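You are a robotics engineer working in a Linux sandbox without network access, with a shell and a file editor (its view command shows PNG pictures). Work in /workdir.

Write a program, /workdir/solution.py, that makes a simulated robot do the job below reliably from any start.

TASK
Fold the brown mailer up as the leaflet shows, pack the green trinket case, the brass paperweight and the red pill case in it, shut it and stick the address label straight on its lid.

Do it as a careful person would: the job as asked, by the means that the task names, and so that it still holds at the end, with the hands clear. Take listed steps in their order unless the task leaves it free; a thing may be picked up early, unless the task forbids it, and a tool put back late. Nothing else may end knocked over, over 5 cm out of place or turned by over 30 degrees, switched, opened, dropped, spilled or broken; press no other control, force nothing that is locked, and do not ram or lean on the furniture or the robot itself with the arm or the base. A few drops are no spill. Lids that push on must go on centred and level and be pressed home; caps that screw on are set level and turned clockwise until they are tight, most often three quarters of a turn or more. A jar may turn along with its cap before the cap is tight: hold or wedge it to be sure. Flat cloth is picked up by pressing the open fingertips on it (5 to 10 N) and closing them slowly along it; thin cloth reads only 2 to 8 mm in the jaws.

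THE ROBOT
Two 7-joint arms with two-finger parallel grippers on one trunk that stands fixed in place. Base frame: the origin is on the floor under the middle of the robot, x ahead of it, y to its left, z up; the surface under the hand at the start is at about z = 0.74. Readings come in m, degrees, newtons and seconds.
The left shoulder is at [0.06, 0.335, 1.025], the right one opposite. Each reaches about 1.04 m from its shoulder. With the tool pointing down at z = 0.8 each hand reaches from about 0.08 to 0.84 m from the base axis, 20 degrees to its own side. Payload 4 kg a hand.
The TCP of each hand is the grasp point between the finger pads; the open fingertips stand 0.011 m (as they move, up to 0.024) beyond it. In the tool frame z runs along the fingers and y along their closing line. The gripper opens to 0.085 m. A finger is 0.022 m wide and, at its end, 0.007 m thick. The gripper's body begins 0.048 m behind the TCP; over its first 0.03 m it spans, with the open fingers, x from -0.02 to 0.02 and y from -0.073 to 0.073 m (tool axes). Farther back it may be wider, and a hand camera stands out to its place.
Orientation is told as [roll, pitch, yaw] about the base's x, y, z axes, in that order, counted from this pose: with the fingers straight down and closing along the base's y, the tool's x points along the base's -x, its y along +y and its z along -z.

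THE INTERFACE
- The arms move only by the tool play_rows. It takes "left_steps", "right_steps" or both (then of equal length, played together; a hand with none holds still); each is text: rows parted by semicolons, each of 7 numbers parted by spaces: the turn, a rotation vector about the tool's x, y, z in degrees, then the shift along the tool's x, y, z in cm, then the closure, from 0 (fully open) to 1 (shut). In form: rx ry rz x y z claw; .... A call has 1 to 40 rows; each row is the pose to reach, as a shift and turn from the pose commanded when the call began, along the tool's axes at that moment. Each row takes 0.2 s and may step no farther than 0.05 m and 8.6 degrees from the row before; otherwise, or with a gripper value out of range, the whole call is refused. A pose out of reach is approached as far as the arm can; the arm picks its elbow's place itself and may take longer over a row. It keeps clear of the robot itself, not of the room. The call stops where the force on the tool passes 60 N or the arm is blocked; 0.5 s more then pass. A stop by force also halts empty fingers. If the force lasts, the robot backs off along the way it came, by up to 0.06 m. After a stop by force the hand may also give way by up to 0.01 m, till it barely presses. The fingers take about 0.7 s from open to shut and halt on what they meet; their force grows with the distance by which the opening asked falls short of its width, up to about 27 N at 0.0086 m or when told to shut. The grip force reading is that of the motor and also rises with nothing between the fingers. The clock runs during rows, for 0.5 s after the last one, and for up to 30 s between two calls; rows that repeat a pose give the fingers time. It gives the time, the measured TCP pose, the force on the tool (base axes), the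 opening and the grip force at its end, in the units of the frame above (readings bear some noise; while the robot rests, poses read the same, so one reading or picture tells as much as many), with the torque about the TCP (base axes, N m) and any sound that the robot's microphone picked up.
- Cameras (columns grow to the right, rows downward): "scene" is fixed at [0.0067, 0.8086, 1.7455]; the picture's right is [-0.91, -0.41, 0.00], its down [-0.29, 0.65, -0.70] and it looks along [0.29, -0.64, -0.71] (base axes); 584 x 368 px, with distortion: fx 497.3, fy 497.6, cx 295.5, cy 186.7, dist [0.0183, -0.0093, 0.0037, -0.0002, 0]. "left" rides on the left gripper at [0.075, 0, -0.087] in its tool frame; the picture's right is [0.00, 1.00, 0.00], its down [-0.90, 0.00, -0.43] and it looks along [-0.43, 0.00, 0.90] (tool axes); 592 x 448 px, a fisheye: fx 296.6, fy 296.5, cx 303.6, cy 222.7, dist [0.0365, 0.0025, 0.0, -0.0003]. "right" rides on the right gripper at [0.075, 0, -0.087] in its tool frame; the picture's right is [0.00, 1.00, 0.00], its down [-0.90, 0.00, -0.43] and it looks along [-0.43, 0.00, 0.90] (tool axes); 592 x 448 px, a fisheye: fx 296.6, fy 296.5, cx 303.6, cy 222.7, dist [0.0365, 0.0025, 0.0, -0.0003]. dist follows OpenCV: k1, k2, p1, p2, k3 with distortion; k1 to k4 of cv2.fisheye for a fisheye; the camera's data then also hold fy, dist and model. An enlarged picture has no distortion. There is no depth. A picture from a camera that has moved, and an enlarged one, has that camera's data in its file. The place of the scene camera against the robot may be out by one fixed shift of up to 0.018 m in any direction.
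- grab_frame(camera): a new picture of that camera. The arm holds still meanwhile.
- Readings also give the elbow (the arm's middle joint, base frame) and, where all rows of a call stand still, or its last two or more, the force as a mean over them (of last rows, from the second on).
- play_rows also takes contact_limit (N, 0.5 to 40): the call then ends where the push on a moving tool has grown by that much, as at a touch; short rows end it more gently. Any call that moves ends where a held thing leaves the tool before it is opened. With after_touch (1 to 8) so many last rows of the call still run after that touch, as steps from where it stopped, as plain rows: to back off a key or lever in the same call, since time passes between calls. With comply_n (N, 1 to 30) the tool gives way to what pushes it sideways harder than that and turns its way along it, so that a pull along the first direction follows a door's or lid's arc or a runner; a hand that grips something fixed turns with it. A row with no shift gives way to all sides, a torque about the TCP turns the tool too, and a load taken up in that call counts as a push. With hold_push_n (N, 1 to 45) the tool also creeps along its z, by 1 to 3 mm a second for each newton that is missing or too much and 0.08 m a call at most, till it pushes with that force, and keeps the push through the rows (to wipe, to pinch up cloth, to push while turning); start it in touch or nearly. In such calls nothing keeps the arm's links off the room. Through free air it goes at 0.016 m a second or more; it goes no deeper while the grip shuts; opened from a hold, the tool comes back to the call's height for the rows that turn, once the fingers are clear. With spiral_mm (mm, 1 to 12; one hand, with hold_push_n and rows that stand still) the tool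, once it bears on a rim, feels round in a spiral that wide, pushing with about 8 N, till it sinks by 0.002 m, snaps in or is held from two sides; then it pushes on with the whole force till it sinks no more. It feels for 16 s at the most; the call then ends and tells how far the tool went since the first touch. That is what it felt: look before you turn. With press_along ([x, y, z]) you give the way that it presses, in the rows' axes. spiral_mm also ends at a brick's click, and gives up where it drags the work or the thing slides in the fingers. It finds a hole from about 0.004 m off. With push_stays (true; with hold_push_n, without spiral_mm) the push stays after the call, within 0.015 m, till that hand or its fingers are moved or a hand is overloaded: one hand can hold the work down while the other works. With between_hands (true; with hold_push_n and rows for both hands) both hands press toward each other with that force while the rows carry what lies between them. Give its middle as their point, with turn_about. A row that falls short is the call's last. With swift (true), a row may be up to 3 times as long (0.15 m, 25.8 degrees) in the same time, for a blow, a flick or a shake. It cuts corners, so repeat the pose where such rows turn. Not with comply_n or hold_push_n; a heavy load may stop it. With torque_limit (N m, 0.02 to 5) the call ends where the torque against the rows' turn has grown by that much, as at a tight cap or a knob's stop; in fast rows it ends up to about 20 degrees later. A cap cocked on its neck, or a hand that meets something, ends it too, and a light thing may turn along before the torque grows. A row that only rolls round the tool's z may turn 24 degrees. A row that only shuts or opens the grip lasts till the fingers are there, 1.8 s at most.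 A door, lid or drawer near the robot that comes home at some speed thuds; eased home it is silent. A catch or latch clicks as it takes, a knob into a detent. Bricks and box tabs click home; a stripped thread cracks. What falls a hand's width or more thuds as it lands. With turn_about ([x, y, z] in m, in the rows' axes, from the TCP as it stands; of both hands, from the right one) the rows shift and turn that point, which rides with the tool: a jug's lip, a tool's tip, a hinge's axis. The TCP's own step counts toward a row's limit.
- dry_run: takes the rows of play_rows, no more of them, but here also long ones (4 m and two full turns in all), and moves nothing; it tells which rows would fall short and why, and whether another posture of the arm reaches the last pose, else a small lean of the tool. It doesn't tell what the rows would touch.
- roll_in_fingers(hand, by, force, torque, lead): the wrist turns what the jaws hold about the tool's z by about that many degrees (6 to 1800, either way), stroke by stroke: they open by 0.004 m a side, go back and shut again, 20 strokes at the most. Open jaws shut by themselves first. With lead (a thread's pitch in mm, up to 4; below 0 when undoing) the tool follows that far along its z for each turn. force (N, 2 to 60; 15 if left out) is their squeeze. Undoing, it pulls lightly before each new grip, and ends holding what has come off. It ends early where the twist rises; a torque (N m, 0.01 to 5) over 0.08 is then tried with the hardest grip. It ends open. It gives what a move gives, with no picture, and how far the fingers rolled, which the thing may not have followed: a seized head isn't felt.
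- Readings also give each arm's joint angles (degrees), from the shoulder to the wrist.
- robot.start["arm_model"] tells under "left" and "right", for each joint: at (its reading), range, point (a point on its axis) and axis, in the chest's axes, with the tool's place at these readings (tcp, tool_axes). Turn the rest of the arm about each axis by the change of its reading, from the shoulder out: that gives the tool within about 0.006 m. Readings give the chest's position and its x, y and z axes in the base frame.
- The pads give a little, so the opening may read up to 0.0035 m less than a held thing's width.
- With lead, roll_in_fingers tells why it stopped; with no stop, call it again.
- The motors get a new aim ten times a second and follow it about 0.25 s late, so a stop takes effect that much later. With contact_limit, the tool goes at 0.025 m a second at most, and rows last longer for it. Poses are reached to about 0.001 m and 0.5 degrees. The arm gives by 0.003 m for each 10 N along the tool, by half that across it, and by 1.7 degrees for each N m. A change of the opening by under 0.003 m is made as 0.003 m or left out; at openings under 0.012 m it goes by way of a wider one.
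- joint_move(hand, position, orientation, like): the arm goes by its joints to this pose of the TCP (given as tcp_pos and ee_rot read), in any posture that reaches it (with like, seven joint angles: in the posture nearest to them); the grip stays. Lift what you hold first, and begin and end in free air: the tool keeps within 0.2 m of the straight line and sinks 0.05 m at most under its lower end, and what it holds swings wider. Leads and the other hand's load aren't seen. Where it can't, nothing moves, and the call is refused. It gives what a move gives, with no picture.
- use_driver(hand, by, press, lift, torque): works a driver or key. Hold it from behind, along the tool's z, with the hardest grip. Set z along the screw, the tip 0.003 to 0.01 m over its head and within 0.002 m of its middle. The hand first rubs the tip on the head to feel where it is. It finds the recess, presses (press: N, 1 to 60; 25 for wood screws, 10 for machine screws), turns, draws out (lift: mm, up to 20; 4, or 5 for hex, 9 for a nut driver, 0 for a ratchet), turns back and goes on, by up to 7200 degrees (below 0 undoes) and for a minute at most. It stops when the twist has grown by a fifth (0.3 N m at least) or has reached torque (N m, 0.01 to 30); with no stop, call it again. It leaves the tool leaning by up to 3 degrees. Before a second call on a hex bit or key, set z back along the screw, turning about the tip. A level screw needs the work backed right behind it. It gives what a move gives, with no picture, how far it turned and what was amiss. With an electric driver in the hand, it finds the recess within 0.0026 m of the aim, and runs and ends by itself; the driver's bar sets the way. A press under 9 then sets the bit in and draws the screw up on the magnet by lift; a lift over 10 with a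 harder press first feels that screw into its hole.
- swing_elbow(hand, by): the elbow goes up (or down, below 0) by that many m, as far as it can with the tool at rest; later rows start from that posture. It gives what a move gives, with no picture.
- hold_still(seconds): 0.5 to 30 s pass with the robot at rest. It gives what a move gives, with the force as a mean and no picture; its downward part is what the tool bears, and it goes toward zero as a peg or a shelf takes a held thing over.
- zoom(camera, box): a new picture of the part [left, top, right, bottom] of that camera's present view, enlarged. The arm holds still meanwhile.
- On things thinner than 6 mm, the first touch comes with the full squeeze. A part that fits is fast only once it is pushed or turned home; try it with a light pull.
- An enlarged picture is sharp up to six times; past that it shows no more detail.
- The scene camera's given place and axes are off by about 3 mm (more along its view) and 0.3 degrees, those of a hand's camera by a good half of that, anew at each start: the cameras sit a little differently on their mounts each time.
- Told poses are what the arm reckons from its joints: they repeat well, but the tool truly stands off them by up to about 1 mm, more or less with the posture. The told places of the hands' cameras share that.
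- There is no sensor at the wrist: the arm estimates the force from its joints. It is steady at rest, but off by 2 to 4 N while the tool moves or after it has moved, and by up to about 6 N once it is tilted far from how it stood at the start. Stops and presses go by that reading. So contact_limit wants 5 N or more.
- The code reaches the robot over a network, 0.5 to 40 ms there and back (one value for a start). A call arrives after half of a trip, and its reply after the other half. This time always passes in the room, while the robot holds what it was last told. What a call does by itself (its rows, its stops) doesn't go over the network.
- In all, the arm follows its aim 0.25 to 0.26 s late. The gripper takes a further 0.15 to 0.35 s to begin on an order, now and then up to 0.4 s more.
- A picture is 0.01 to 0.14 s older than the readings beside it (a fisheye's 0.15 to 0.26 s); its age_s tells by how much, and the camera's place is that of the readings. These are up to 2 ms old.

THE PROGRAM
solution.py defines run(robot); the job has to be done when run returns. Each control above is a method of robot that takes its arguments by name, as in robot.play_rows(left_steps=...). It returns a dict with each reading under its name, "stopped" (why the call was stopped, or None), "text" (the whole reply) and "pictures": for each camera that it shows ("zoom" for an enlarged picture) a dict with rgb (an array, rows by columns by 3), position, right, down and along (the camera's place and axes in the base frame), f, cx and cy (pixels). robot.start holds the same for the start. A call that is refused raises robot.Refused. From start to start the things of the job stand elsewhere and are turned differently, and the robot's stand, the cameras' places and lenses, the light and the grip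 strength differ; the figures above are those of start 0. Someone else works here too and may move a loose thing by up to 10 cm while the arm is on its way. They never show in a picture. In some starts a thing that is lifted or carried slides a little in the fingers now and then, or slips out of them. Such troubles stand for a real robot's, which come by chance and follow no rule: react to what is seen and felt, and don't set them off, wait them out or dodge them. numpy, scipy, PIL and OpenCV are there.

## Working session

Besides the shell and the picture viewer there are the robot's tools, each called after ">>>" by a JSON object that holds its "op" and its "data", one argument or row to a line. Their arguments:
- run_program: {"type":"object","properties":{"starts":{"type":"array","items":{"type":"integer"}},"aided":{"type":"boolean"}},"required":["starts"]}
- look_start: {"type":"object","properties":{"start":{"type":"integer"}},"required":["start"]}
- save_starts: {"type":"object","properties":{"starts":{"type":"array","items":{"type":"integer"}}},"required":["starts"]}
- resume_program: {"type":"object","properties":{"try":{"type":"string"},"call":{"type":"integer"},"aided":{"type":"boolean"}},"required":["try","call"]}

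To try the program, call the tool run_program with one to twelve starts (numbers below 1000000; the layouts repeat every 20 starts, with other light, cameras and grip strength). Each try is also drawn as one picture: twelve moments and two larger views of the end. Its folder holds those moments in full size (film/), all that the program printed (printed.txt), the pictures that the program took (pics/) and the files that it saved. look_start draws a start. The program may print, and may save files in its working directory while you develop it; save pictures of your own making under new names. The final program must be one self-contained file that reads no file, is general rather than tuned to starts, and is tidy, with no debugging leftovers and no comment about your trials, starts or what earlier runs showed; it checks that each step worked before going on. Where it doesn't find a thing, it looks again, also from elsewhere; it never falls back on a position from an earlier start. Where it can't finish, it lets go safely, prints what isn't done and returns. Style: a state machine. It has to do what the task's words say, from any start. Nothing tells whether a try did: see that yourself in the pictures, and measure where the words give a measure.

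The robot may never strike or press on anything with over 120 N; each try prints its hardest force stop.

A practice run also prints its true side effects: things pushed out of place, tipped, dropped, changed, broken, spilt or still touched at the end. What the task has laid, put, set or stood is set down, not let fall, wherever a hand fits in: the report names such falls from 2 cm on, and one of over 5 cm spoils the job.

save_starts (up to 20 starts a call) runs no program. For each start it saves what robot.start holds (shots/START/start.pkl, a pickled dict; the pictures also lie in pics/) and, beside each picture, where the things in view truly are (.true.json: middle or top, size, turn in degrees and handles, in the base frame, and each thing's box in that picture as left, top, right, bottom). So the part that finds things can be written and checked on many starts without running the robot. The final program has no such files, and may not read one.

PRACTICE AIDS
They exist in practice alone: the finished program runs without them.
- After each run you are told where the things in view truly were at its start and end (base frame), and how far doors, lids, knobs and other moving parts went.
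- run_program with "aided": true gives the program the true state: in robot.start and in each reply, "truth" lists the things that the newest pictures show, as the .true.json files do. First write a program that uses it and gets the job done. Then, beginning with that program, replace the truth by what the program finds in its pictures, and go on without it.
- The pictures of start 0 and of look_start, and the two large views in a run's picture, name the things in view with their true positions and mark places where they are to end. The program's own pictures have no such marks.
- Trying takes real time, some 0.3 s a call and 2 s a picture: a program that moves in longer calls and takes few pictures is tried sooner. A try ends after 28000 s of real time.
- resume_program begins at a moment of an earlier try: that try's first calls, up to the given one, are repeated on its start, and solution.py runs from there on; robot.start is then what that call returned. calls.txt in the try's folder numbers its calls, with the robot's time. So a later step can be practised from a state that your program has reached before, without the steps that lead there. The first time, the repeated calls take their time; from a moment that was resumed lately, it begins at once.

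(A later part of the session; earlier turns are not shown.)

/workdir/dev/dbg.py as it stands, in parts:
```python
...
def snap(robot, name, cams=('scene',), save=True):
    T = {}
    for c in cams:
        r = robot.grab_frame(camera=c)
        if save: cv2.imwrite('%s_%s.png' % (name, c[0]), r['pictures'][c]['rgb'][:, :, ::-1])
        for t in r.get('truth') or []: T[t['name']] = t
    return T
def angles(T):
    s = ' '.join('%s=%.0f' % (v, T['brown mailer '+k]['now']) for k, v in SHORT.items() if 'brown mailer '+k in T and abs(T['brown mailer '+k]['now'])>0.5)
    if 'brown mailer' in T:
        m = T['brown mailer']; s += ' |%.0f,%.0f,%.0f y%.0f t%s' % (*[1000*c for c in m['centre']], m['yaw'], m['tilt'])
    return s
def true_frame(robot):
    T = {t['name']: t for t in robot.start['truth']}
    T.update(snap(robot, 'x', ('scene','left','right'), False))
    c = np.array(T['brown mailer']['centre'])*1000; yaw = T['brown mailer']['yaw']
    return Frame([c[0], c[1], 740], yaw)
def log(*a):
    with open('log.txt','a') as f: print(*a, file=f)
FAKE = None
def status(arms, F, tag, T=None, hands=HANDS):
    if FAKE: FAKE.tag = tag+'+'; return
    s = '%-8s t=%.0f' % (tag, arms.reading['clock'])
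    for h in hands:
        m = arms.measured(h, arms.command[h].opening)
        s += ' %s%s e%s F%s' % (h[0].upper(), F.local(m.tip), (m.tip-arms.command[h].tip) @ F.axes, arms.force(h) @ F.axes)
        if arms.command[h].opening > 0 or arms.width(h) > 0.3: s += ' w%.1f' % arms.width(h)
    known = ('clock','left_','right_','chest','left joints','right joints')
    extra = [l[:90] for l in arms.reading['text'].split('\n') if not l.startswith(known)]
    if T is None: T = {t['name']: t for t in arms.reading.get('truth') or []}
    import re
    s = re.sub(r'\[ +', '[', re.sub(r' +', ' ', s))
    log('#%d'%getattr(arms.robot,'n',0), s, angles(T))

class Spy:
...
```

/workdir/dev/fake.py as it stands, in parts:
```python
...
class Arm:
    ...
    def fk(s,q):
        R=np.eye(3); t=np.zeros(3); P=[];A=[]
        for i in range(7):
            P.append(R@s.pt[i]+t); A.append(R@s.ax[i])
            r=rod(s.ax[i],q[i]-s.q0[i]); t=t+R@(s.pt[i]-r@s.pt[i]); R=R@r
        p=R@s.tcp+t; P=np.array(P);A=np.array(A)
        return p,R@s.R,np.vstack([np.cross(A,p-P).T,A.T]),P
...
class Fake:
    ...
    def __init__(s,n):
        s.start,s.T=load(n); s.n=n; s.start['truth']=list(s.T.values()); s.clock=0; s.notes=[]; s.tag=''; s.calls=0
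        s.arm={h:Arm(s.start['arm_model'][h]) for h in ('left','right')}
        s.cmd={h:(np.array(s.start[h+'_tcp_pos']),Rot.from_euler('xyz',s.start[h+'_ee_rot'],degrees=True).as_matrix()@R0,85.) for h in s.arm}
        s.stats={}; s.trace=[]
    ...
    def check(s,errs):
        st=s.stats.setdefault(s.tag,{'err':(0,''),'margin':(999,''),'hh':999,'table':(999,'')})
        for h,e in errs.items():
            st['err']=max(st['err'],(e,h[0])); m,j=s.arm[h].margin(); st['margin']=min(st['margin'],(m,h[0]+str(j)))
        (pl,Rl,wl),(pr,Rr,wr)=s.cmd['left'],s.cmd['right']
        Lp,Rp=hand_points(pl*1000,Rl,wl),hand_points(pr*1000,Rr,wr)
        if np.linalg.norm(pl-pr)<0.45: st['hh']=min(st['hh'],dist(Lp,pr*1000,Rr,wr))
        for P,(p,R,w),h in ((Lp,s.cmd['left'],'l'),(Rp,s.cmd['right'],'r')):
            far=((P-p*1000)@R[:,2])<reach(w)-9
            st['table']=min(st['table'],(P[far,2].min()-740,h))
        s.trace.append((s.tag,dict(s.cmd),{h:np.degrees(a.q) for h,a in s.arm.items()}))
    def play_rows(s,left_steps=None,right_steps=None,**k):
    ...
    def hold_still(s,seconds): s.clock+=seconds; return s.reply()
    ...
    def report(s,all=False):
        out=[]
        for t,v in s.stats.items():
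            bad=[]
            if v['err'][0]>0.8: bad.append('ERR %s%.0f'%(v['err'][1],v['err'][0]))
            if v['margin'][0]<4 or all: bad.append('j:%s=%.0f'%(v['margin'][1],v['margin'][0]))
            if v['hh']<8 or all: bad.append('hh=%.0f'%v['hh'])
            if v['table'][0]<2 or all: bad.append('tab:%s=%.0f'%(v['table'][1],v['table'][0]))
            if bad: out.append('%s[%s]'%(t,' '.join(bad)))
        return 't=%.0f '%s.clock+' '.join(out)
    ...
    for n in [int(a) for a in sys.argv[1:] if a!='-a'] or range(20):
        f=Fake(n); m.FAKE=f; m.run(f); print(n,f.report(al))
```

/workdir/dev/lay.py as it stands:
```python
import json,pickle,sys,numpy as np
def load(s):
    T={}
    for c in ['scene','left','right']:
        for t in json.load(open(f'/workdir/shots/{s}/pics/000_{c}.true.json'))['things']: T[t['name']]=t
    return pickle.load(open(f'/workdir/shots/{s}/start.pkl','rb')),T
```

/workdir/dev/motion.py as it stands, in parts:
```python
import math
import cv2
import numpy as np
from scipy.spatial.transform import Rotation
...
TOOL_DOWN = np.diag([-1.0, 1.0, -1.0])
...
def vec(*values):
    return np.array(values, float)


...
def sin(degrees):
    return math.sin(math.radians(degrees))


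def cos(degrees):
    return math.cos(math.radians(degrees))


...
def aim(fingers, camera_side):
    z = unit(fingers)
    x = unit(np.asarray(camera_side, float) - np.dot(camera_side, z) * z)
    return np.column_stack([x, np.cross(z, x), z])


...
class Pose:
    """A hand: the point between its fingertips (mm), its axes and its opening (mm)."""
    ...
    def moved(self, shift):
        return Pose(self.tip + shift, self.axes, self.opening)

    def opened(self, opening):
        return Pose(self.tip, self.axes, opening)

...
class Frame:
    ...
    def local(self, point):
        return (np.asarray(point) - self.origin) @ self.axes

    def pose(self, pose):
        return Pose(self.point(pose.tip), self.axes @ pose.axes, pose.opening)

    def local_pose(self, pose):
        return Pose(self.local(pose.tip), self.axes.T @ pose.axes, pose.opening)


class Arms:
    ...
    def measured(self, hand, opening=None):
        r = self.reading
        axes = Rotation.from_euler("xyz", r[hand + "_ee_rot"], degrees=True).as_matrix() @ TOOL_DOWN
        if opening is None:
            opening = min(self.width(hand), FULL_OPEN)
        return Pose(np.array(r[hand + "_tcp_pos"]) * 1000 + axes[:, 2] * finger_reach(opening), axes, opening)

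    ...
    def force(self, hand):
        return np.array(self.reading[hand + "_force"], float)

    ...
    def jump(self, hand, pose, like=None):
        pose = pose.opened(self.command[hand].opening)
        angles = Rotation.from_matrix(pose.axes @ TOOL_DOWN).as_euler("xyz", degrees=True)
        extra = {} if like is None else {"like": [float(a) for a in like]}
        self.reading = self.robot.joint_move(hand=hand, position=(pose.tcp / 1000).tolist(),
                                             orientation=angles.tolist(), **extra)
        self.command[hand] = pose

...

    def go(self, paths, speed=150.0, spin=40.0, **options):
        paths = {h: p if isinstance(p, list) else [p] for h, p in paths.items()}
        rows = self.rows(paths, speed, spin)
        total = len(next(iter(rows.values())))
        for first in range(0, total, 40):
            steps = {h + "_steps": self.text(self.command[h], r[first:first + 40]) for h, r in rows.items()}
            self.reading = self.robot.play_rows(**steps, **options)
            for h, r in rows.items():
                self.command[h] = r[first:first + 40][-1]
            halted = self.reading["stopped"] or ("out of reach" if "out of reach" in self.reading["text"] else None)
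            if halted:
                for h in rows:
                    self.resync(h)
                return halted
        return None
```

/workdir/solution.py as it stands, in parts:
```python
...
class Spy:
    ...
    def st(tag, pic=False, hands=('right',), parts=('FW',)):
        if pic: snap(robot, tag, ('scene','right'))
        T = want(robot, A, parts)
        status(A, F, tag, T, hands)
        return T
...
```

View /workdir/v.png

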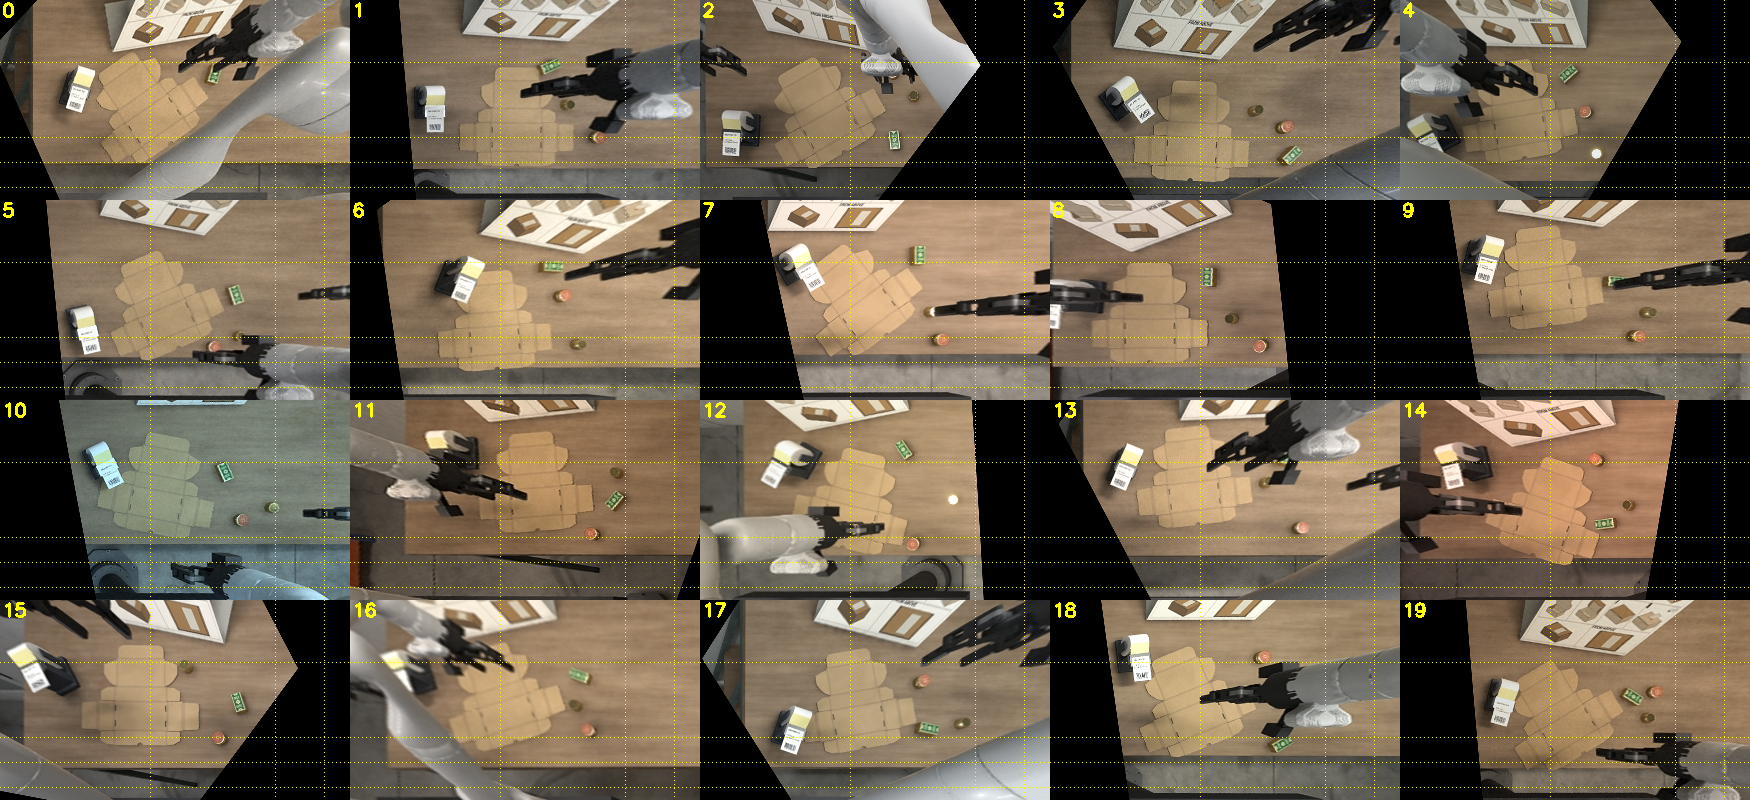

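```bash
cd /workdir
python3 - <<'E'
s=open('/workdir/dev/motion.py').read()
a=s.index('    def go(self')
s=s[:a]+'''    def go(self, paths, speed=150.0, spin=42.0, carrying=False, **options):
        """Plays the paths together; returns why they ended early, or None."""
        rows = self.rows({h: p if isinstance(p, list) else [p] for h, p in paths.items()}, speed, spin)
        done, total = 0, len(next(iter(rows.values())))
        while done < total:
            batch = {h: r[done:done + 40] for h, r in rows.items()}
            steps = {h + "_steps": self.text(self.command[h], r) for h, r in batch.items()}
            self.reading = self.robot.play_rows(**steps, **options)
            text = self.reading["text"]
            halted = self.reading["stopped"] or ("out of reach" if "out of reach" in text else None)
            self.command.update({h: r[-1] for h, r in batch.items()})
            done += 40
            if halted:
                row = re.search(r"stopped in row (\\d+)", text)
                row = int(row.group(1)) if row else 40
                for h, r in batch.items():
                    self.command[h] = self.measured(h, r[min(row, len(r)) - 1].opening)
                if carrying or "left the tool" not in text:
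                    return halted
                rows = self.rows({h: r[done - 41 + row:] for h, r in rows.items()}, 200.0, 42.0)
                done, total = 0, len(next(iter(rows.values())))
        return None

    def wait(self, seconds):
        self.reading = self.robot.hold_still(seconds=seconds)

    def lag(self, hand):
        """How far the hand stands off its commanded place, which tells what pushes it."""
        return self.measured(hand).tcp - self.command[hand].tcp
'''
s=s.replace('import math\n','import math\nimport re\n')
open('/workdir/dev/motion.py','w').write(s)
E
cat > dev/fold.py <<'E'


# The mailer's own frame (mm): origin under the middle of its floor, x along the front wall to the right, y toward the lid.
CARD = 3.0
HALF_DEPTH, WALL = 56.5, 58.0
EAR_HINGE, SIDE_HINGE, INNER_HINGE, SIDE_END = 100.0, 103.0, 166.0, 224.5
WING_HINGE, WING_END, WING_MIDDLE = 92.0, 141.0, 182.0
LID_LENGTH, FLAP_LENGTH = 109.0, 52.5
HAND_OF = {1: "right", -1: "left"}
SETTING_TIME = 5.0


def leaning(side, lean, camera=-Y, back=0.0):
    """Axes of a hand that leans out to its side by `lean`, swung round toward the lid by `back`."""
    return aim(-vec(side * sin(lean) * cos(back), sin(lean) * sin(back), cos(lean)), camera)


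def touching(point, normal, axes, press=0.0):
    """The shut hand whose tip touches the card at `point`, from the side that `normal` points to."""
    half = 11 * abs(normal @ axes[:, 0]) + 7 * abs(normal @ axes[:, 1])
    return Pose(point + normal * (half + CARD / 2 - press), axes)


def wall_axes(end, angle):
    """Foot, up direction and outer normal of the front (end -1) or back (end 1) wall, folded by `angle`."""
    return (vec(0, end * HALF_DEPTH, CARD / 2), vec(0, end * cos(angle), sin(angle)),
            vec(0, end * sin(angle), -cos(angle)))


class Folder:
    def move(self, paths, speed=150.0, **options):
        world = {h: [self.box.pose(q) for q in (p if isinstance(p, list) else [p])] for h, p in paths.items()}
        halted = self.arms.go(world, speed, **options)
        self.trace()
        if halted:
            raise Trouble("a move ended early: %s" % halted)

    def now(self, hand):
        return self.box.local_pose(self.arms.command[hand])

    def lag(self, hand):
        return self.arms.lag(hand) @ self.box.axes

    def hold_pose(self, side, x, y, lean):
        return touching(vec(x, y, CARD / 2), Z, leaning(side, lean))

    def hold_down(self, side, spot, force, worker=None):
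        hand = HAND_OF[side]
        self.move({hand: spot.moved(4 * Z), **(worker or {})}, 180)
        self.move({hand: spot.moved(-force / 2.1 * Z)}, 40)

    def ease_off(self, hand, height):
        spot = self.now(hand)
        self.move({hand: Pose(vec(*spot.tip[:2], height), spot.axes, spot.opening)}, 120)

    def lift_edge(self, hand, hinge, outward, length, axes, bite, angle):
        """Presses an upright finger against the edge of a flat panel and carries the edge up by friction."""
        def at(degrees, radius, height=None):
            rise = (radius + bite * degrees / 120) * sin(degrees) - 1.5
            return Pose(hinge + outward * (radius * cos(degrees) + 7) + Z * (rise if height is None else height), axes)

        self.move({hand: at(0, length + 6, 4)}, 180)
        self.move({hand: [at(0, length + 6), at(0, length + 5), at(0, length - bite)]}, 35)
        self.move({hand: [at(a, length - bite) for a in np.linspace(angle / 6, angle, 6)]}, 100)
        lifted = self.lag(hand) @ outward
        self.mark('lifted %.1f' % lifted)
        self.move({hand: at(0, length + 8, length * sin(angle) - 4)}, 120)
        return lifted

    def front_wall(self):
        spot = self.hold_pose(-1, 8, 25, 40)
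        edge = aim(-Z, -X)
        above = Pose(vec(25, -128, 90), edge)
        self.move({"left": spot.moved(90 * Z), "right": above}, 200)
        self.hold_down(-1, spot, 35)
        self.lift_edge("right", vec(25, -HALF_DEPTH, 0), -Y, WALL, edge, 11, 62)
        self.mark('fw lifted')

        def at(angle, radius, lean, press=0.0):
            foot, up, out = wall_axes(-1, angle)
            return touching(foot + 35 * X + up * radius, out, leaning(1, lean), press)

        upright = leaning(1, 0)
        self.move({"right": [Pose(vec(35, -132, 30), upright), Pose(vec(35, -128, 5), upright),
                             Pose(vec(35, -108, 12), upright), at(60, 35, 10), at(90, 42, 20), at(115, 46, 20),
                             at(137, 47, 20, 2.5)]}, 110)
        self.arms.wait(SETTING_TIME)
        self.mark('fw over')
        self.move({"right": [at(110, 46, 20), at(65, 46, 20), Pose(vec(150, -110, 110), upright)]}, 160)
        self.mark('fw done')

    def back_wall(self):
        self.ease_off("left", 25)
        spot = self.hold_pose(-1, 20, WING_MIDDLE, 35)
        upright = leaning(1, 0)
        self.move({"left": spot.moved(20 * Z), "right": Pose(vec(160, WING_MIDDLE, 80), upright)}, 200)
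        self.hold_down(-1, spot, 25)
        self.lift_edge("right", vec(WING_HINGE, WING_MIDDLE, 0), X, WING_END - WING_HINGE, upright, 5, 65)
        self.mark('wing lifted')
        self.ease_off("left", 50)
        spot = self.hold_pose(-1, -55, -18, 48)
        scoop = leaning(1, 45, Z)
        self.move({"left": spot.moved(45 * Z), "right": Pose(vec(165, WING_MIDDLE, 40), scoop)}, 200)
        self.hold_down(-1, spot, 35, {"right": Pose(vec(155, WING_MIDDLE, 11), scoop)})

        def at(angle, radius, x, lean, back, press=0.0):
            foot, up, out = wall_axes(1, angle)
            roll = min(angle, 90)
            return touching(foot + x * X + up * radius, out, leaning(1, lean, vec(0, -sin(roll), cos(roll)), back), press)

        self.move({"right": [Pose(vec(130, WING_MIDDLE, 11), scoop), at(20, 122, 112, 58, 0), at(36, 112, 92, 68, 8)]}, 70)
        self.mark('bw 36')
        self.move({"right": [at(56, 100, 80, 70, 15), at(72, 72, 72, 70, 15)]}, 90)
        self.mark('bw 72')
        self.move({"right": [at(88, 50, 66, 65, 10)]}, 90)
        self.mark('bw 88')
        self.move({"right": [at(110, 48, 60, 60, 0), at(137, 47, 58, 58, 0, 3)]}, 90)
        self.arms.wait(SETTING_TIME)
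        self.mark('bw over')
        away = at(62, 55, 70, 62, 10)
        self.move({"right": [at(110, 48, 60, 60, 0), at(85, 50, 66, 62, 5), away, away.moved(vec(100, 0, 20))]}, 140)
        self.mark('bw done')

    def fold_ear(self, side, end):
        hand = HAND_OF[side]
        foot, up, out = wall_axes(end, 80)

        def at(angle, press=0.0):
            along = side * X * cos(angle) - out * sin(angle)
            normal = side * X * sin(angle) + out * cos(angle)
            return touching(foot + side * EAR_HINGE * X + up * 19 + along * 38, normal, leaning(side, 44), press)

        ready = at(0, -14)
        self.move({hand: [ready.moved(vec(side * 35, 0, 10)), ready]}, 160)
        self.move({hand: [at(a) for a in (15, 40, 65, 90, 115)] + [at(140, 1.5)]}, 120)
        self.arms.wait(SETTING_TIME - 2)
        self.mark('ear over')
        self.move({hand: [at(115), Pose(vec(side * 125, end * 14, 25), ready.axes), Pose(vec(side * 175, end * 14, 30), ready.axes)]}, 160)
        self.mark('ear done')

    def side_wall(self, side):
        hand = HAND_OF[side]
        upright = leaning(side, 0)
        self.move({hand: Pose(vec(side * (SIDE_END + 13), 0, 35), upright)}, 180)
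        self.lift_edge(hand, vec(side * INNER_HINGE, 0, 0), side * X, SIDE_END - INNER_HINGE, upright, 5, 70)
        self.mark('chain lifted')

        def scoop(x, z, lean):
            return Pose(vec(side * x, 0, z), leaning(side, lean))

        self.move({hand: [scoop(233, 6, 20), scoop(205, 7, 32), scoop(185, 8, 45), scoop(170, 8, 50)]}, 80)
        self.mark('scoop in')
        self.move({hand: [scoop(152, 13, 50), scoop(138, 30, 50), scoop(122, 40, 50), scoop(109, 43, 50)]}, 80)
        self.mark('outer up')

        def straddle(inner, z, outer):
            opening = outer - inner - 3.5
            return Pose(vec(side * (outer - opening / 2), -6, z), upright, opening)

        self.move({hand: [scoop(165, 45, 40), straddle(175, 88, 238)]}, 160)
        self.mark('released')
        self.move({hand: [straddle(120, 90, 183), straddle(85, 88, 148), straddle(68, 80, 131), straddle(60, 67, 123)]}, 90)
        self.mark('rolled flat')
        self.move({hand: [straddle(60, 49, 118), straddle(67.5, 34, 112)]}, 40)
        self.mark('rolled 230')
        self.move({hand: [straddle(81, 23, 107), straddle(81, 23, 107)]}, 40)
        self.mark('rolled 255')
        shut = Pose(vec(side * 99.4, -6, 21), upright)
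        self.move({hand: [shut] * 3}, 40)
        self.mark('pinched')

    def right_side(self):
        self.ease_off("left", 20)
        spot = self.hold_pose(-1, 0, -5, 40)
        self.hold_down(-1, spot, 30)
        self.fold_ear(1, 1)
        self.fold_ear(1, -1)
        self.side_wall(1)
E
cat > dev/stub.py <<'E'


class Trouble(Exception):
    pass

class Dev(Folder):
    def __init__(self, robot):
        self.robot = robot; self.arms = Arms(robot); self.T = {}; self.k = 0
        self.box = true_frame(robot)
    def trace(self): pass
    def mark(self, tag, cams=('scene',)):
        if FAKE: FAKE.tag = tag+'+'; return
        self.k += 1
        T = {}
        for c in ('left', 'right', 'scene'):
            T.update(snap(self.robot, '%02d_%s' % (self.k, tag.split()[0]+(tag.split()[1] if ' ' in tag and not tag.startswith('lifted') else '')), (c,), True))
        status(self.arms, self.box, '%02d %s' % (self.k, tag), T)

def run(robot):
    robot = Spy(robot)
    J = Dev(robot)
    try:
        J.front_wall(); J.back_wall(); J.right_side()
        up = J.now('right').opened(25)
        J.move({'right': [up, up, up.moved(90*Z)]}); J.mark('let go')
    except Trouble as e:
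        log('TROUBLE', e)
        if FAKE: print('TROUBLE', e)
E
cat > dev/build.sh <<'E'
cd /workdir; cat dev/motion.py dev/fold.py dev/dbg.py dev/stub.py > solution.py
E
python3 - <<'E'
s=open('/workdir/dev/fake.py').read()
s=s.replace("        for P,(p,R,w),h in ((Lp","""        S={}
        for h,a in s.arm.items():
            p,R,_,P=a.fk(a.q); pts=[P[1],P[3],P[5],p-R[:,2]*0.13]
            S[h]=np.vstack([np.linspace(pts[i],pts[i+1],14) for i in range(3)])*1000
        st['aa']=min(st.get('aa',999),np.linalg.norm(S['left'][:,None]-S['right'][None],axis=2).min()-100)
        for P,(p,R,w),h in ((Lp""")
s=s.replace("            if v['table'][0]<2","            if v['aa']<25 or all: bad.append('aa=%.0f'%v['aa'])\n            if v['table'][0]<2")
s=s.replace("        f=Fake(n); m.FAKE=f;","""        f=Fake(n)
        if os.environ.get('POSE'):
            x,y,a=map(float,os.environ['POSE'].split(',')); f.T['brown mailer'].update(centre=[x/1000,y/1000,0.741],yaw=a)
        m.FAKE=f;""")
open('/workdir/dev/fake.py','w').write(s)
E
sh dev/build.sh; for p in 435,0,-90 465,-120,-90 435,130,-90; do POSE=$p python3 dev/fake.py 15; done; python3 dev/fake.py 17 11 9
```

```text
15 t=89 [tab:l=-3] lifted -0.0+[tab:l=-3] fw lifted+[tab:l=-3] fw over+[tab:l=-3] wing lifted+[tab:l=-5] bw 36+[tab:l=-5] bw 72+[tab:l=-5] bw 88+[tab:l=-5] bw over+[tab:l=-5] bw done+[tab:l=-1] ear over+[tab:l=-1] ear done+[tab:l=-1] chain lifted+[tab:l=-1] scoop in+[tab:l=-1] outer up+[tab:l=-1] released+[tab:l=-1] rolled flat+[tab:l=-1] rolled 230+[tab:l=-1] rolled 255+[tab:l=-1] pinched+[tab:l=-1]
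15 t=89 [tab:l=-3] lifted -0.0+[tab:l=-3] fw lifted+[tab:l=-3] fw over+[tab:l=-3] wing lifted+[tab:l=-5] bw 36+[tab:l=-5] bw 72+[tab:l=-5] bw 88+[tab:l=-5] bw over+[tab:l=-5] bw done+[tab:l=-1] ear over+[tab:l=-1] ear done+[tab:l=-1] chain lifted+[tab:l=-1] scoop in+[tab:l=-1] outer up+[tab:l=-1] released+[tab:l=-1] rolled flat+[tab:l=-1] rolled 230+[tab:l=-1] rolled 255+[tab:l=-1] pinched+[tab:l=-1]
15 t=89 [tab:l=-3] lifted -0.0+[tab:l=-3] fw lifted+[tab:l=-3] fw over+[tab:l=-3] wing lifted+[tab:l=-5] bw 36+[tab:l=-5] bw 72+[tab:l=-5] bw 88+[tab:l=-5] bw over+[tab:l=-5] bw done+[tab:l=-1] ear over+[tab:l=-1] ear done+[tab:l=-1] chain lifted+[tab:l=-1] scoop in+[tab:l=-1] outer up+[tab:l=-1] released+[tab:l=-1] rolled flat+[tab:l=-1] rolled 230+[tab:l=-1] rolled 255+[tab:l=-1] pinched+[tab:l=-1]
17 t=89 [ERR r108 j:r4=0 tab:l=-3] lifted -0.0+[ERR r102 j:r6=0 tab:l=-3] fw lifted+[ERR r82 j:r6=0 tab:l=-3] fw over+[tab:l=-3] wing lifted+[ERR r253 j:r6=0 tab:l=-5] bw 36+[ERR r29 j:r7=0 tab:l=-5] bw 72+[tab:l=-5] bw 88+[tab:l=-5] bw over+[tab:l=-5] bw done+[tab:l=-1] ear over+[tab:l=-1] ear done+[tab:l=-1] chain lifted+[tab:l=-1] scoop in+[tab:l=-1] outer up+[tab:l=-1] released+[tab:l=-1] rolled flat+[tab:l=-1] rolled 230+[tab:l=-1] rolled 255+[tab:l=-1] pinched+[tab:l=-1]
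11 t=89 [ERR r81 j:r6=0 tab:l=-3] lifted -0.0+[ERR r74 j:r6=0 tab:l=-3] fw lifted+[ERR r51 j:r6=0 tab:l=-3] fw over+[tab:l=-3] wing lifted+[ERR r215 j:r6=0 tab:l=-5] bw 36+[ERR r37 j:r6=0 tab:l=-5] bw 72+[tab:l=-5] bw 88+[tab:l=-5] bw over+[j:r6=3 tab:l=-5] bw done+[tab:l=-1] ear over+[tab:l=-1] ear done+[tab:l=-1] chain lifted+[tab:l=-1] scoop in+[tab:l=-1] outer up+[tab:l=-1] released+[tab:l=-1] rolled flat+[tab:l=-1] rolled 230+[tab:l=-1] rolled 255+[tab:l=-1] pinched+[tab:l=-1]
9 t=89 [ERR r151 j:r6=0 tab:l=-3] lifted -0.0+[ERR r146 j:r6=0 tab:l=-3] fw lifted+[ERR r125 j:r6=0 tab:l=-3] fw over+[tab:l=-3] fw done+[ERR r25 j:r7=0] lifted 0.0+[ERR r18 j:r7=0] wing lifted+[ERR r346 j:r7=0 tab:l=-5] bw 36+[ERR r110 j:r7=0 tab:l=-5] bw 72+[tab:l=-5] bw 88+[tab:l=-5] bw over+[j:r7=3 tab:l=-5] bw done+[tab:l=-1] ear over+[tab:l=-1] ear done+[tab:l=-1] chain lifted+[tab:l=-1] scoop in+[tab:l=-1] outer up+[tab:l=-1] released+[tab:l=-1] rolled flat+[tab:l=-1] rolled 230+[tab:l=-1] rolled 255+[tab:l=-1] pinched+[tab:l=-1]
```

```bash
cd /workdir; python3 - <<'E'
s=open('/workdir/dev/fake.py').read()
s=s.replace("(P[far,2].min()-740,h))","(P[far,2].min()-min(740,P[:,2].min()),h))")
open('/workdir/dev/fake.py','w').write(s)
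import sys; sys.path.insert(0,'dev')
from lay import load
import numpy as np
for n in range(20):
    st,T=load(n); print(n, np.round(st['left_joint angles']), np.round(st['right_joint angles']), np.round(st['left_tcp_pos'],2), np.round(st['right_tcp_pos'],2), np.round(st['right_ee_rot']))
print(st['arm_model']['right']['range'], st['arm_model']['left']['range'])
E
```

```text
0 [  0.  18. -36.  82.  10.  83. 144.] [-33.  37. -77.  87.  36.  85. 136.] [0.44 0.15 1.08] [ 0.48 -0.25  1.03] [ 0. -0.  0.]
1 [ -4.  31. -41.  75.  20.  81. 144.] [-43.  36. -85.  89.  36.  88. 138.] [0.52 0.16 1.03] [ 0.46 -0.29  1.05] [ 0. -0.  0.]
2 [-30.  40. -68.  87.  38.  78. 138.] [-24.  33. -59.  90.  29.  74. 141.] [0.52 0.26 0.98] [ 0.49 -0.23  0.99] [ 0. -0.  0.]
3 [ 13.  36. -26.  71.  15.  77. 142.] [-27.  42. -61.  79.  37.  80. 146.] [0.54 0.09 0.99] [ 0.56 -0.28  0.98] [0. 0. 0.]
4 [-10.  20. -28.  87.  10.  75. 160.] [  9.  21. -30.  80.  10.  82. 141.] [0.48 0.25 1.03] [ 0.45 -0.11  1.06] [0. 0. 0.]
5 [ 24.  18. -25.  85.   8.  79. 130.] [-34.  40. -63.  83.  35.  79. 150.] [0.37 0.04 1.05] [ 0.54 -0.32  0.99] [ 0. -0.  0.]
6 [ -1.  32. -38.  76.  20.  79. 143.] [-48.  34. -87.  88.  34.  90. 142.] [0.52 0.15 1.02] [ 0.45 -0.31  1.07] [0. 0. 0.]
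7 [ 20.  23. -20.  75.   8.  83. 141.] [-37.  31. -76.  82.  30.  90. 143.] [0.45 0.08 1.06] [ 0.47 -0.27  1.08] [ 0. -0.  0.]
8 [124. -42.  76.  93.  41.  97. 134.] [  9.  36. -30.  74.  17.  75. 142.] [0.44 0.32 1.07] [ 0.53 -0.1   0.98] [0. 0. 0.]
9 [  9.  35. -30.  72.  17.  77. 142.] [  35.   28.   64.   84.  -25.   84. -151.] [0.53 0.11 1.  ] [ 0.51 -0.37  1.05] [ 0. -0.  0.]
10 [ 36.  16.  -7.  87.   2.  76. 136.] [  36.   30.   61.   91.  -27.   75. -151.] [0.37 0.05 1.04] [ 0.51 -0.35  0.99] [ 0. -0.  0.]
11 [ 38.  44.   4.  37.  -2.  98. 144.] [  23.   15.   55.   93.  -12.   78. -146.] [ 0.54 -0.04  1.06] [ 0.43 -0.46  1.06] [0. 0. 0.]
12 [ -2.  30. -35.  77.  17.  79. 146.] [-38.  35. -75.  92.  34.  79. 139.] [0.52 0.17 1.02] [ 0.47 -0.27  1.01] [ 0. -0.  0.]
13 [ -6.  26. -36.  77.  16.  81. 150.] [-26.  33. -61.  91.  29.  74. 141.] [0.51 0.19 1.05] [ 0.49 -0.24  0.99] [0. 0. 0.]
14 [-10.  20. -49.  84.  15.  84. 141.] [-41.  32. -80.  84.  31.  90. 143.] [0.43 0.16 1.08] [ 0.46 -0.28  1.08] [0. 0. 0.]
15 [  8.  34. -32.  70.  18.  81. 142.] [-26.  31. -61.  88.  28.  77. 142.] [0.53 0.11 1.02] [ 0.49 -0.24  1.01] [ 0. -0.  0.]
16 [ 38.  18.  -7.  88.   2.  74. 135.] [-38.  32. -63.  92.  30.  74. 150.] [0.38 0.03 1.03] [ 0.49 -0.32  0.99] [0. 0. 0.]
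17 [ 14.  25. -28.  80.  11.  78. 138.] [  24.   36.   52.   78.  -28.   80. -152.] [0.45 0.08 1.03] [ 0.57 -0.37  0.99] [0. 0. 0.]
18 [ -8.  31. -41.  85.  21.  71. 145.] [-27.  31. -66.  83.  28.  84. 142.] [0.51 0.19 0.98] [ 0.49 -0.24  1.05] [0. 0. 0.]
19 [ 44.  21.  -1.  88.   0.  71. 135.] [  29.   23.   55.   88.  -19.   79. -152.] [0.38 0.01 1.  ] [ 0.49 -0.39  1.04] [0. 0. 0.]
[[-175.0, 175.0], [-126.0, 126.0], [-175.0, 175.0], [2.0, 145.0], [-175.0, 175.0], [-117.0, 117.0], [-175.0, 175.0]] [[-175.0, 175.0], [-126.0, 126.0], [-175.0, 175.0], [2.0, 145.0], [-175.0, 175.0], [-117.0, 117.0], [-175.0, 175.0]]
```

```bash
cd /workdir
python3 - <<'E'
s=open('/workdir/dev/fold.py').read()
s=s.replace('''class Folder:
''','''class Folder:
    def settle_posture(self):
        for side, hand in HAND_OF.items():
            if np.abs(np.array(self.arms.reading[hand + "_joint angles"]) - POSTURE).max() > 100:
                self.arms.jump(hand, Pose(vec(480, -side * 250, 1010), TOOL_DOWN), POSTURE)

''').replace('SETTING_TIME = 5.0\n','SETTING_TIME = 5.0\nPOSTURE = vec(-10, 28, -45, 83, 20, 80, 143)\n')
open('/workdir/dev/fold.py','w').write(s)
s=open('/workdir/dev/stub.py').read()
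s=s.replace("        J.front_wall();","        J.settle_posture(); J.front_wall();")
open('/workdir/dev/stub.py','w').write(s)
E
sh dev/build.sh; python3 dev/fake.py 17 14 11 9 8; POSE=435,0,-90 python3 dev/fake.py -a 15
```

```text
17 t=92 bw 72+[j:r7=4]
14 t=90 ear over+[j:r4=2] ear done+[ERR r25 j:r4=0]
11 t=92 wing lifted+[ERR r6 j:r3=0] bw 36+[ERR r5 j:r3=0]
9 t=92 lifted -0.0+[ERR r1 j:r4=0] fw done+[ERR r3 j:r4=0] wing lifted+[ERR r19 j:r3=0] bw 36+[ERR r8 j:r3=0] bw 88+[j:r2=0] bw over+[j:r2=3]
8 t=92 
15 t=89 [j:l7=14 hh=11 aa=84 tab:l=11] lifted -0.0+[j:r4=30 hh=33 aa=98 tab:l=11] fw lifted+[j:r4=23 hh=24 aa=92 tab:l=11] fw over+[j:r4=20 hh=48 aa=113 tab:l=11] fw done+[j:l7=15 hh=40 aa=100 tab:l=12] lifted 0.0+[j:r7=44 hh=56 aa=118 tab:l=12] wing lifted+[j:l7=14 hh=69 aa=125 tab:l=8] bw 36+[j:r7=21 hh=163 aa=309 tab:l=8] bw 72+[j:r7=15 hh=145 aa=290 tab:l=8] bw 88+[j:r7=20 hh=118 aa=262 tab:l=8] bw over+[j:r7=23 hh=131 aa=271 tab:l=8] bw done+[j:l7=15 hh=74 aa=187 tab:l=9] ear over+[j:r4=22 hh=88 aa=201 tab:l=11] ear done+[j:r4=10 hh=73 aa=186 tab:l=11] chain lifted+[j:r4=26 hh=161 aa=263 tab:r=10] scoop in+[j:r4=26 hh=108 aa=228 tab:l=11] outer up+[j:r4=26 hh=135 aa=232 tab:l=11] released+[j:r4=33 hh=41 aa=119 tab:l=11] rolled flat+[j:r4=40 hh=34 aa=105 tab:l=11] rolled 230+[j:r4=39 hh=35 aa=105 tab:l=11] rolled 255+[j:r4=38 hh=42 aa=108 tab:l=11] pinched+[j:r4=38 hh=39 aa=108 tab:l=11]
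```

>>> {"op": "run_program", "data": {
  "starts": [17],
  "aided": true
}}

```text
start 17: the program ran to its end; ended at 115 s after 131 calls; force stops 0; side effects: order box is still touched; picture: runs/012_start17/film.png
truly, at the start (base frame, m): brown mailer middle [0.465, -0.03, 0.741], turned -80.0 degrees; green trinket case middle [0.428, -0.292, 0.748], turned 169.0 degrees; brown mailer inside top [0.469, -0.029, 0.743], turned -80.0 degrees; brass paperweight middle [0.452, -0.435, 0.748], turned 36.0 degrees; red pill case middle [0.613, -0.27, 0.749], turned -16.0 degrees; address label middle [0.355, 0.284, 0.815], turned -108.0 degrees; brown mailer left outer wall middle [0.442, 0.1, 0.741], turned to -0.0 degrees (shut 90.0, open 0.0); brown mailer left wall top middle [0.436, 0.132, 0.741], turned to 0.0 degrees (shut 90.0, open 0.0); brown mailer right inner wall middle [0.5, -0.224, 0.741], turned to 0.0 degrees (shut 90.0, open 0.0); brown mailer left back ear middle [0.526, 0.108, 0.741], turned to 0.0 degrees (shut 90.0, open 0.0); brown mailer left inner wall middle [0.43, 0.163, 0.741], turned to 0.0 degrees (shut 90.0, open 0.0); brown mailer left front ear middle [0.36, 0.078, 0.741], turned to -0.0 degrees (shut 90.0, open 0.0); label dispenser middle [0.426, 0.261, 0.782], turned -108.0 degrees; brown mailer right wall top middle [0.494, -0.192, 0.741], turned to 0.0 degrees (shut 90.0, open 0.0); brown mailer back wall middle [0.55, -0.015, 0.741], turned to -0.0 degrees (shut 90.0, open 0.0); brown mailer front wall middle [0.381, -0.045, 0.741], turned to 0.0 degrees (shut 90.0, open 0.0)
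truly, at the end (base frame, m): brown mailer middle [0.471, -0.028, 0.741], turned -79.0 degrees; green trinket case middle [0.428, -0.292, 0.748], turned 169.0 degrees; brown mailer inside top [0.475, -0.027, 0.743], turned -79.0 degrees; brass paperweight middle [0.452, -0.435, 0.748], turned 36.0 degrees; red pill case middle [0.613, -0.27, 0.749], turned -16.0 degrees; address label middle [0.355, 0.284, 0.815], turned -108.0 degrees; brown mailer right inner wall middle [0.495, -0.147, 0.807], turned to 81.3 degrees (shut 90.0, open 0.0); brown mailer front wall middle [0.388, -0.044, 0.742], turned to 0.5 degrees (shut 90.0, open 0.0); brown mailer right wall top middle [0.499, -0.168, 0.788], turned to 15.7 degrees (shut 90.0, open 0.0); brown mailer back wall middle [0.555, -0.011, 0.742], turned to 0.0 degrees (shut 90.0, open 0.0); brown mailer right outer wall middle [0.495, -0.148, 0.763], turned to 48.3 degrees (shut 90.0, open 0.0); brown mailer left outer wall middle [0.446, 0.102, 0.742], turned to 0.4 degrees (shut 90.0, open 0.0); brown mailer left front ear middle [0.365, 0.079, 0.742], turned to 0.0 degrees (shut 90.0, open 0.0); brown mailer left back ear middle [0.53, 0.111, 0.742], turned to 0.0 degrees (shut 90.0, open 0.0); brown mailer left wall top middle [0.44, 0.134, 0.742], turned to -0.1 degrees (shut 90.0, open 0.0); brown mailer right front ear middle [0.413, -0.166, 0.742], turned to 0.3 degrees (shut 90.0, open 0.0)
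truly, parts that move: brown mailer left outer wall turns from 90 (shut) to 0 (open) degrees: -0 at the start, -0 to 0.4 on the way, 0.4 at the end; brown mailer left wall top turns from 90 (shut) to 0 (open) degrees: 0 at the start, -0.1 to 0 on the way, -0.1 at the end; brown mailer right inner wall turns from 90 (shut) to 0 (open) degrees: 0 at the start, 0 to 152.3 on the way, 81.3 at the end; brown mailer left back ear turns from 90 (shut) to 0 (open) degrees: 0 at the start, 0 to 0 on the way, 0 at the end; brown mailer left inner wall turns from 90 (shut) to 0 (open) degrees: 0 at the start, 0 to 0 on the way, -0 at the end; brown mailer left front ear turns from 90 (shut) to 0 (open) degrees: -0 at the start, -0 to -0 on the way, 0 at the end; brown mailer right wall top turns from 90 (shut) to 0 (open) degrees: 0 at the start, 0 to 32.3 on the way, 15.7 at the end; brown mailer back wall turns from 90 (shut) to 0 (open) degrees: -0 at the start, -0 to 0.1 on the way, 0 at the end
```

```bash
cd /workdir; cat runs/012_start17/log.txt | cut -c1-260
```

```text
#13 01 lifted -0.1 t=25 L[9.2 28.3 4.7] e[1.2 3.3 13.8] F[-4.9 -2.1 26.5] R[24.4 -85.4 45.4] e[-0.6 0.1 0.3] F[2.3 0.1 -1.1]  |470,-31,741 y-79 t0
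#17 02 fw lifted t=26 L[9.3 28.2 4.7] e[1.3 3.2 13.8] F[-5.1 -2.1 26.9] R[24.4 -129.4 47.8] e[-0.6 0.1 0.6] F[0.5 0.7 -1.5]  |470,-31,741 y-79 t0
#22 03 fw over t=37 L[9.4 28.3 4.7] e[1.4 3.3 13.8] F[-4.6 -2. 26.7] R[35. -28.2 39.4] e[0. -0.4 -0.2] F[-1.4 0.1 -0.5]  |470,-31,741 y-79 t0
#26 04 fw done t=39 L[9.5 28.3 4.7] e[1.5 3.3 13.8] F[-4.7 -1.8 26.6] R[150. -110.4 110.3] e[0. -0.4 0.3] F[-0.6 -0.2 0.8]  |470,-31,741 y-79 t0
#36 05 lifted 2.5 t=48 L[20.1 182.7 3.4] e[0.1 0.7 8.3] F[-4.8 -2.3 13.6] R[120.3 181.8 42.9] e[2.7 -0.2 2. ] F[5. -1.5 3.1] rW=62 |470,-31,742 y-79 t0
#40 06 wing lifted t=50 L[20.1 182.7 3.4] e[0.1 0.7 8.3] F[-5.3 -2.4 14.1] R[156. 181.6 40.6] e[-0. -0.4 0.2] F[-0.5 1.6 -1. ] rW=28 |470,-31,742 y-79 t0
#48 07 bw 36 t=58 L[-55. -18.1 6.5] e[0. -0.1 14.9] F[-6.8 -3.6 37. ] R[92.1 154.1 57.2] e[0.1 -0.2 -0.3] F[2.1 1.1 -1.5] rW=41 |470,-31,741 y-79 t0
#52 08 bw 72 t=60 L[-54.9 -18.2 6.5] e[0.1 -0.2 14.9] F[-7. -3.2 36.9] R[71.8 90.8 67.3] e[-0.2 0.2 1.2] F[1.5 1.5 0. ] rW=41 |470,-31,741 y-79 t0
#56 09 bw 88 t=61 L[-54.9 -18.1 6.5] e[0.1 -0.1 14.9] F[-6.9 -3.4 37.2] R[66.1 70. 51.3] e[0.1 -0.7 0.3] F[1. 1.3 -2.6] rW=41 |470,-31,741 y-79 t0
#61 10 bw over t=68 L[-54.7 -18.1 6.5] e[0.3 -0.1 14.9] F[-6.3 -3.3 36.7] R[58.1 29.1 41.6] e[0.1 -0.1 0.5] F[0.1 -0.4 -1.8]  |470,-31,741 y-79 t0
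#65 11 bw done t=71 L[-54.6 -18. 6.5] e[0.4 0. 14.9] F[-5.9 -3.2 36.5] R[169.4 93.6 64. ] e[-0.6 0.3 -0.3] F[1.1 1.9 -0.6] rW=41 |470,-31,741 y-79 t0
#74 12 ear over t=82 L[0.6 -4.5 4.8] e[0.6 0.5 11.6] F[-5.3 -4.3 23.5] R[77.8 27.9 26.5] e[-0.1 0.4 0.6] F[0.1 0.8 -0.5]  |470,-32,741 y-79 t0
#78 13 ear done t=84 L[0.6 -4.4 4.8] e[0.6 0.6 11.6] F[-5.6 -4.2 23.8] R[174.6 13.7 30.5] e[-0.4 -0.3 0.5] F[1. 1.5 -1.4]  |471,-32,741 y-79 t0
#84 14 ear over t=91 L[0.8 -4.3 4.9] e[0.8 0.7 11.6] F[-4.4 -4. 25.2] R[78.4 -27.2 26.3] e[0.5 0.3 0.4] F[-0. -0.1 -0.9]  |471,-32,741 y-79 t0
#88 15 ear done t=92 L[0.9 -4.3 4.9] e[0.9 0.7 11.6] F[-4.6 -4. 25.3] R[175.9 -14.1 29.6] e[0.9 -0.1 -0.4] F[0.3 1.8 -1.5]  |471,-32,741 y-79 t0
#95 16 lifted 2.1 t=98 L[0.9 -4.2 4.9] e[0.9 0.8 11.6] F[-4.1 -3.8 24.9] R[193.6 -0.1 54.2] e[2.3 -0.1 2.7] F[4.7 -2.5 4.8] rT=10 rI=62 |471,-32,741 y-79 t0
#99 17 chain lifted t=100 L[0.9 -4.2 4.9] e[0.9 0.8 11.6] F[-4.3 -3.9 25.2] R[239.3 0.1 51.3] e[-0.2 0.1 0.3] F[-0.2 -0.1 -2.1] rT=1 rI=28 |471,-32,741 y-79 t0
#103 18 scoop in t=102 L[0.7 -4. 4.8] e[0.7 1. 11.5] F[-4.6 -3.9 25.3] R[175.1 1. 9.4] e[5.1 1. 1.4] F[8.9 -0.3 1.5] rO=11 rT=11 rI=51 |471,-32,741 y-79 t0
#107 19 outer up t=104 L[-1.6 -3.1 4.8] e[-1.6 1.9 11.6] F[-8.4 -2.7 25.4] R[110. -0. 42.7] e[1. -0. -0.3] F[3.5 2. -1.7] rO=85 rT=14 rI=29 |471,-27,741 y-79 t0
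#111 20 released t=106 L[-1.5 -3. 4.8] e[-1.5 2. 11.6] F[-8. -2.8 25.3] R[208.4 -5.8 88.4] e[0.1 0.2 0.4] F[-0.9 0.9 -1.9] w60.1 rO=40 rT=14 rI=29 |471,-27,741 y-79 t0
#115 21 rolled flat t=108 L[-1.4 -3. 4.8] e[-1.4 2. 11.6] F[-7.8 -2.6 25.3] R[93.1 -5.7 68.1] e[-0.1 0.3 1.1] F[0.7 -1. 1.7] w60.1 rO=95 rT=29 rI=52 |471,-27,741 y-79 t0
#119 22 rolled 230 t=110 L[-1.3 -2.9 4.8] e[-1.3 2.1 11.6] F[-7.6 -2.6 25.1] R[91.4 -6.2 33.9] e[-0.1 -0.2 -0.1] F[-0.1 2.5 1.8] w41.6 rO=82 rT=32 rI=106 |471,-27,741 y-79 t0
#123 23 rolled 255 t=111 L[-1.2 -3. 4.8] e[-1.2 2. 11.6] F[-7.5 -2.5 25.2] R[95.7 -6. 23.4] e[-0.1 0. 0.4] F[-1.1 1.9 1.2] w23.1 rO=86 rT=30 rI=130 |471,-27,741 y-79 t0
#127 24 pinched t=113 L[-1.2 -2.9 4.8] e[-1.2 2.1 11.6] F[-7.5 -2.5 25.2] R[101. -6. 20.9] e[1.6 -0. -0.1] F[0.9 0.5 -1.3] w6.5 rO=90 rT=28 rI=152 |471,-28,741 y-79 t0
#131 25 let go t=115 L[-0.8 -2.8 4.7] e[-0.8 2.2 11.5] F[-6.9 -2.4 25. ] R[99.5 -6.1 112. ] e[0.1 -0.1 1. ] F[-0.8 1.9 -1.1] w25.2 rO=48 rT=16 rI=81 |471,-28,741 y-79 t0
```

```bash
cd /workdir
python3 - <<'E'
s=open('/workdir/dev/fold.py').read()
s=s.replace("spot.moved(-force / 2.1 * Z)","spot.moved(-(2.5 + force / 2.1) * Z)")
s=s.replace('''            rise = (radius + bite * degrees / 120) * sin(degrees) - 1.5
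''','''            rise = radius * sin(degrees) - 1.5
''').replace('''        self.move({hand: [at(a, length - bite) for a in np.linspace(angle / 6, angle, 6)]}, 100)
''','''        self.move({hand: [at(angle * k, length - bite * (1 - 0.45 * k)) for k in np.linspace(1 / 6, 1, 6)]}, 100)
''')
s=s.replace("self.hold_down(-1, spot, 35)\n        self.lift_edge(\"right\", vec(25, -HALF_DEPTH, 0), -Y, WALL, edge, 11, 62)","self.hold_down(-1, spot, 42)\n        self.lift_edge(\"right\", vec(25, -HALF_DEPTH, 0), -Y, WALL, edge, 18, 66)")
a=s.index('        self.move({"right": [Pose(vec(130, WING_MIDDLE, 11)'); b=s.index("    def fold_ear")
s=s[:a]+'''        self.move({"right": [Pose(vec(114, WING_MIDDLE, 11), scoop), Pose(vec(112, WING_MIDDLE - 3, 35), scoop)]}, 50)
        self.mark('bw 15')
        self.move({"right": [at(30, 120, 106, 55, 0), at(45, 115, 96, 62, 5)]}, 90)
        self.mark('bw 45')
        self.move({"right": [at(65, 110, 80, 62, 8), at(88, 100, 70, 60, 5)]}, 110)
        self.mark('bw 88')
        self.move({"right": [at(110, 90, 60, 55, 0), at(137, 80, 58, 55, 0, 3)]}, 110)
        self.arms.wait(SETTING_TIME)
        self.mark('bw over')
        away = at(60, 100, 80, 62, 8)
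        self.move({"right": [at(110, 90, 60, 55, 0), at(85, 100, 70, 60, 5), away, away.moved(vec(100, 0, 0))]}, 160)
        self.mark('bw done')

'''+s[b:]
s=s.replace('''straddle(175, 88, 238)]}, 160)''','''straddle(175, 70, 220)]}, 160)''')
s=s.replace('''[straddle(120, 90, 183), straddle(85, 88, 148), straddle(68, 80, 131), straddle(60, 67, 123)]}, 90)''','''[straddle(112, 78, 157), straddle(94, 78, 139), straddle(85, 69, 130), straddle(80, 58, 125)]}, 80)''')
s=s.replace("[straddle(60, 49, 118), straddle(67.5, 34, 112)]","[straddle(64, 46, 114), straddle(67.5, 34, 112)]")
s=s.replace('''        self.mark('pinched')
''','''        self.mark('pinched')
        self.move({hand: [shut.moved(-8 * Z)] * 2}, 20)
        self.mark('pressed')
''')
open('/workdir/dev/fold.py','w').write(s)
s=open('/workdir/dev/dbg.py').read()
s=s.replace('''        s += ' %s%s e%s F%s' % (h[0].upper(), F.local(m.tip), (m.tip-arms.command[h].tip) @ F.axes, arms.force(h) @ F.axes)
''','''        i = lambda v: ','.join('%.0f' % (x+0.0001) for x in v).replace('-0', '0')
        if LAST.get(h) is not arms.command[h]: s += ' %s[%s] e[%s] F[%s]' % (h[0].upper(), i(F.local(m.tip)), i((m.tip-arms.command[h].tip) @ F.axes), i(arms.force(h) @ F.axes))
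        else: continue
        LAST[h] = arms.command[h]
''').replace("FAKE = None","FAKE = None; LAST = {}")
s=s.replace("and abs(T['brown mailer '+k]['now'])>0.5)","and abs(T['brown mailer '+k]['now'])>1.5)")
open('/workdir/dev/dbg.py','w').write(s)
E
sh dev/build.sh; python3 dev/fake.py 17
```

```text
17 t=95 
```

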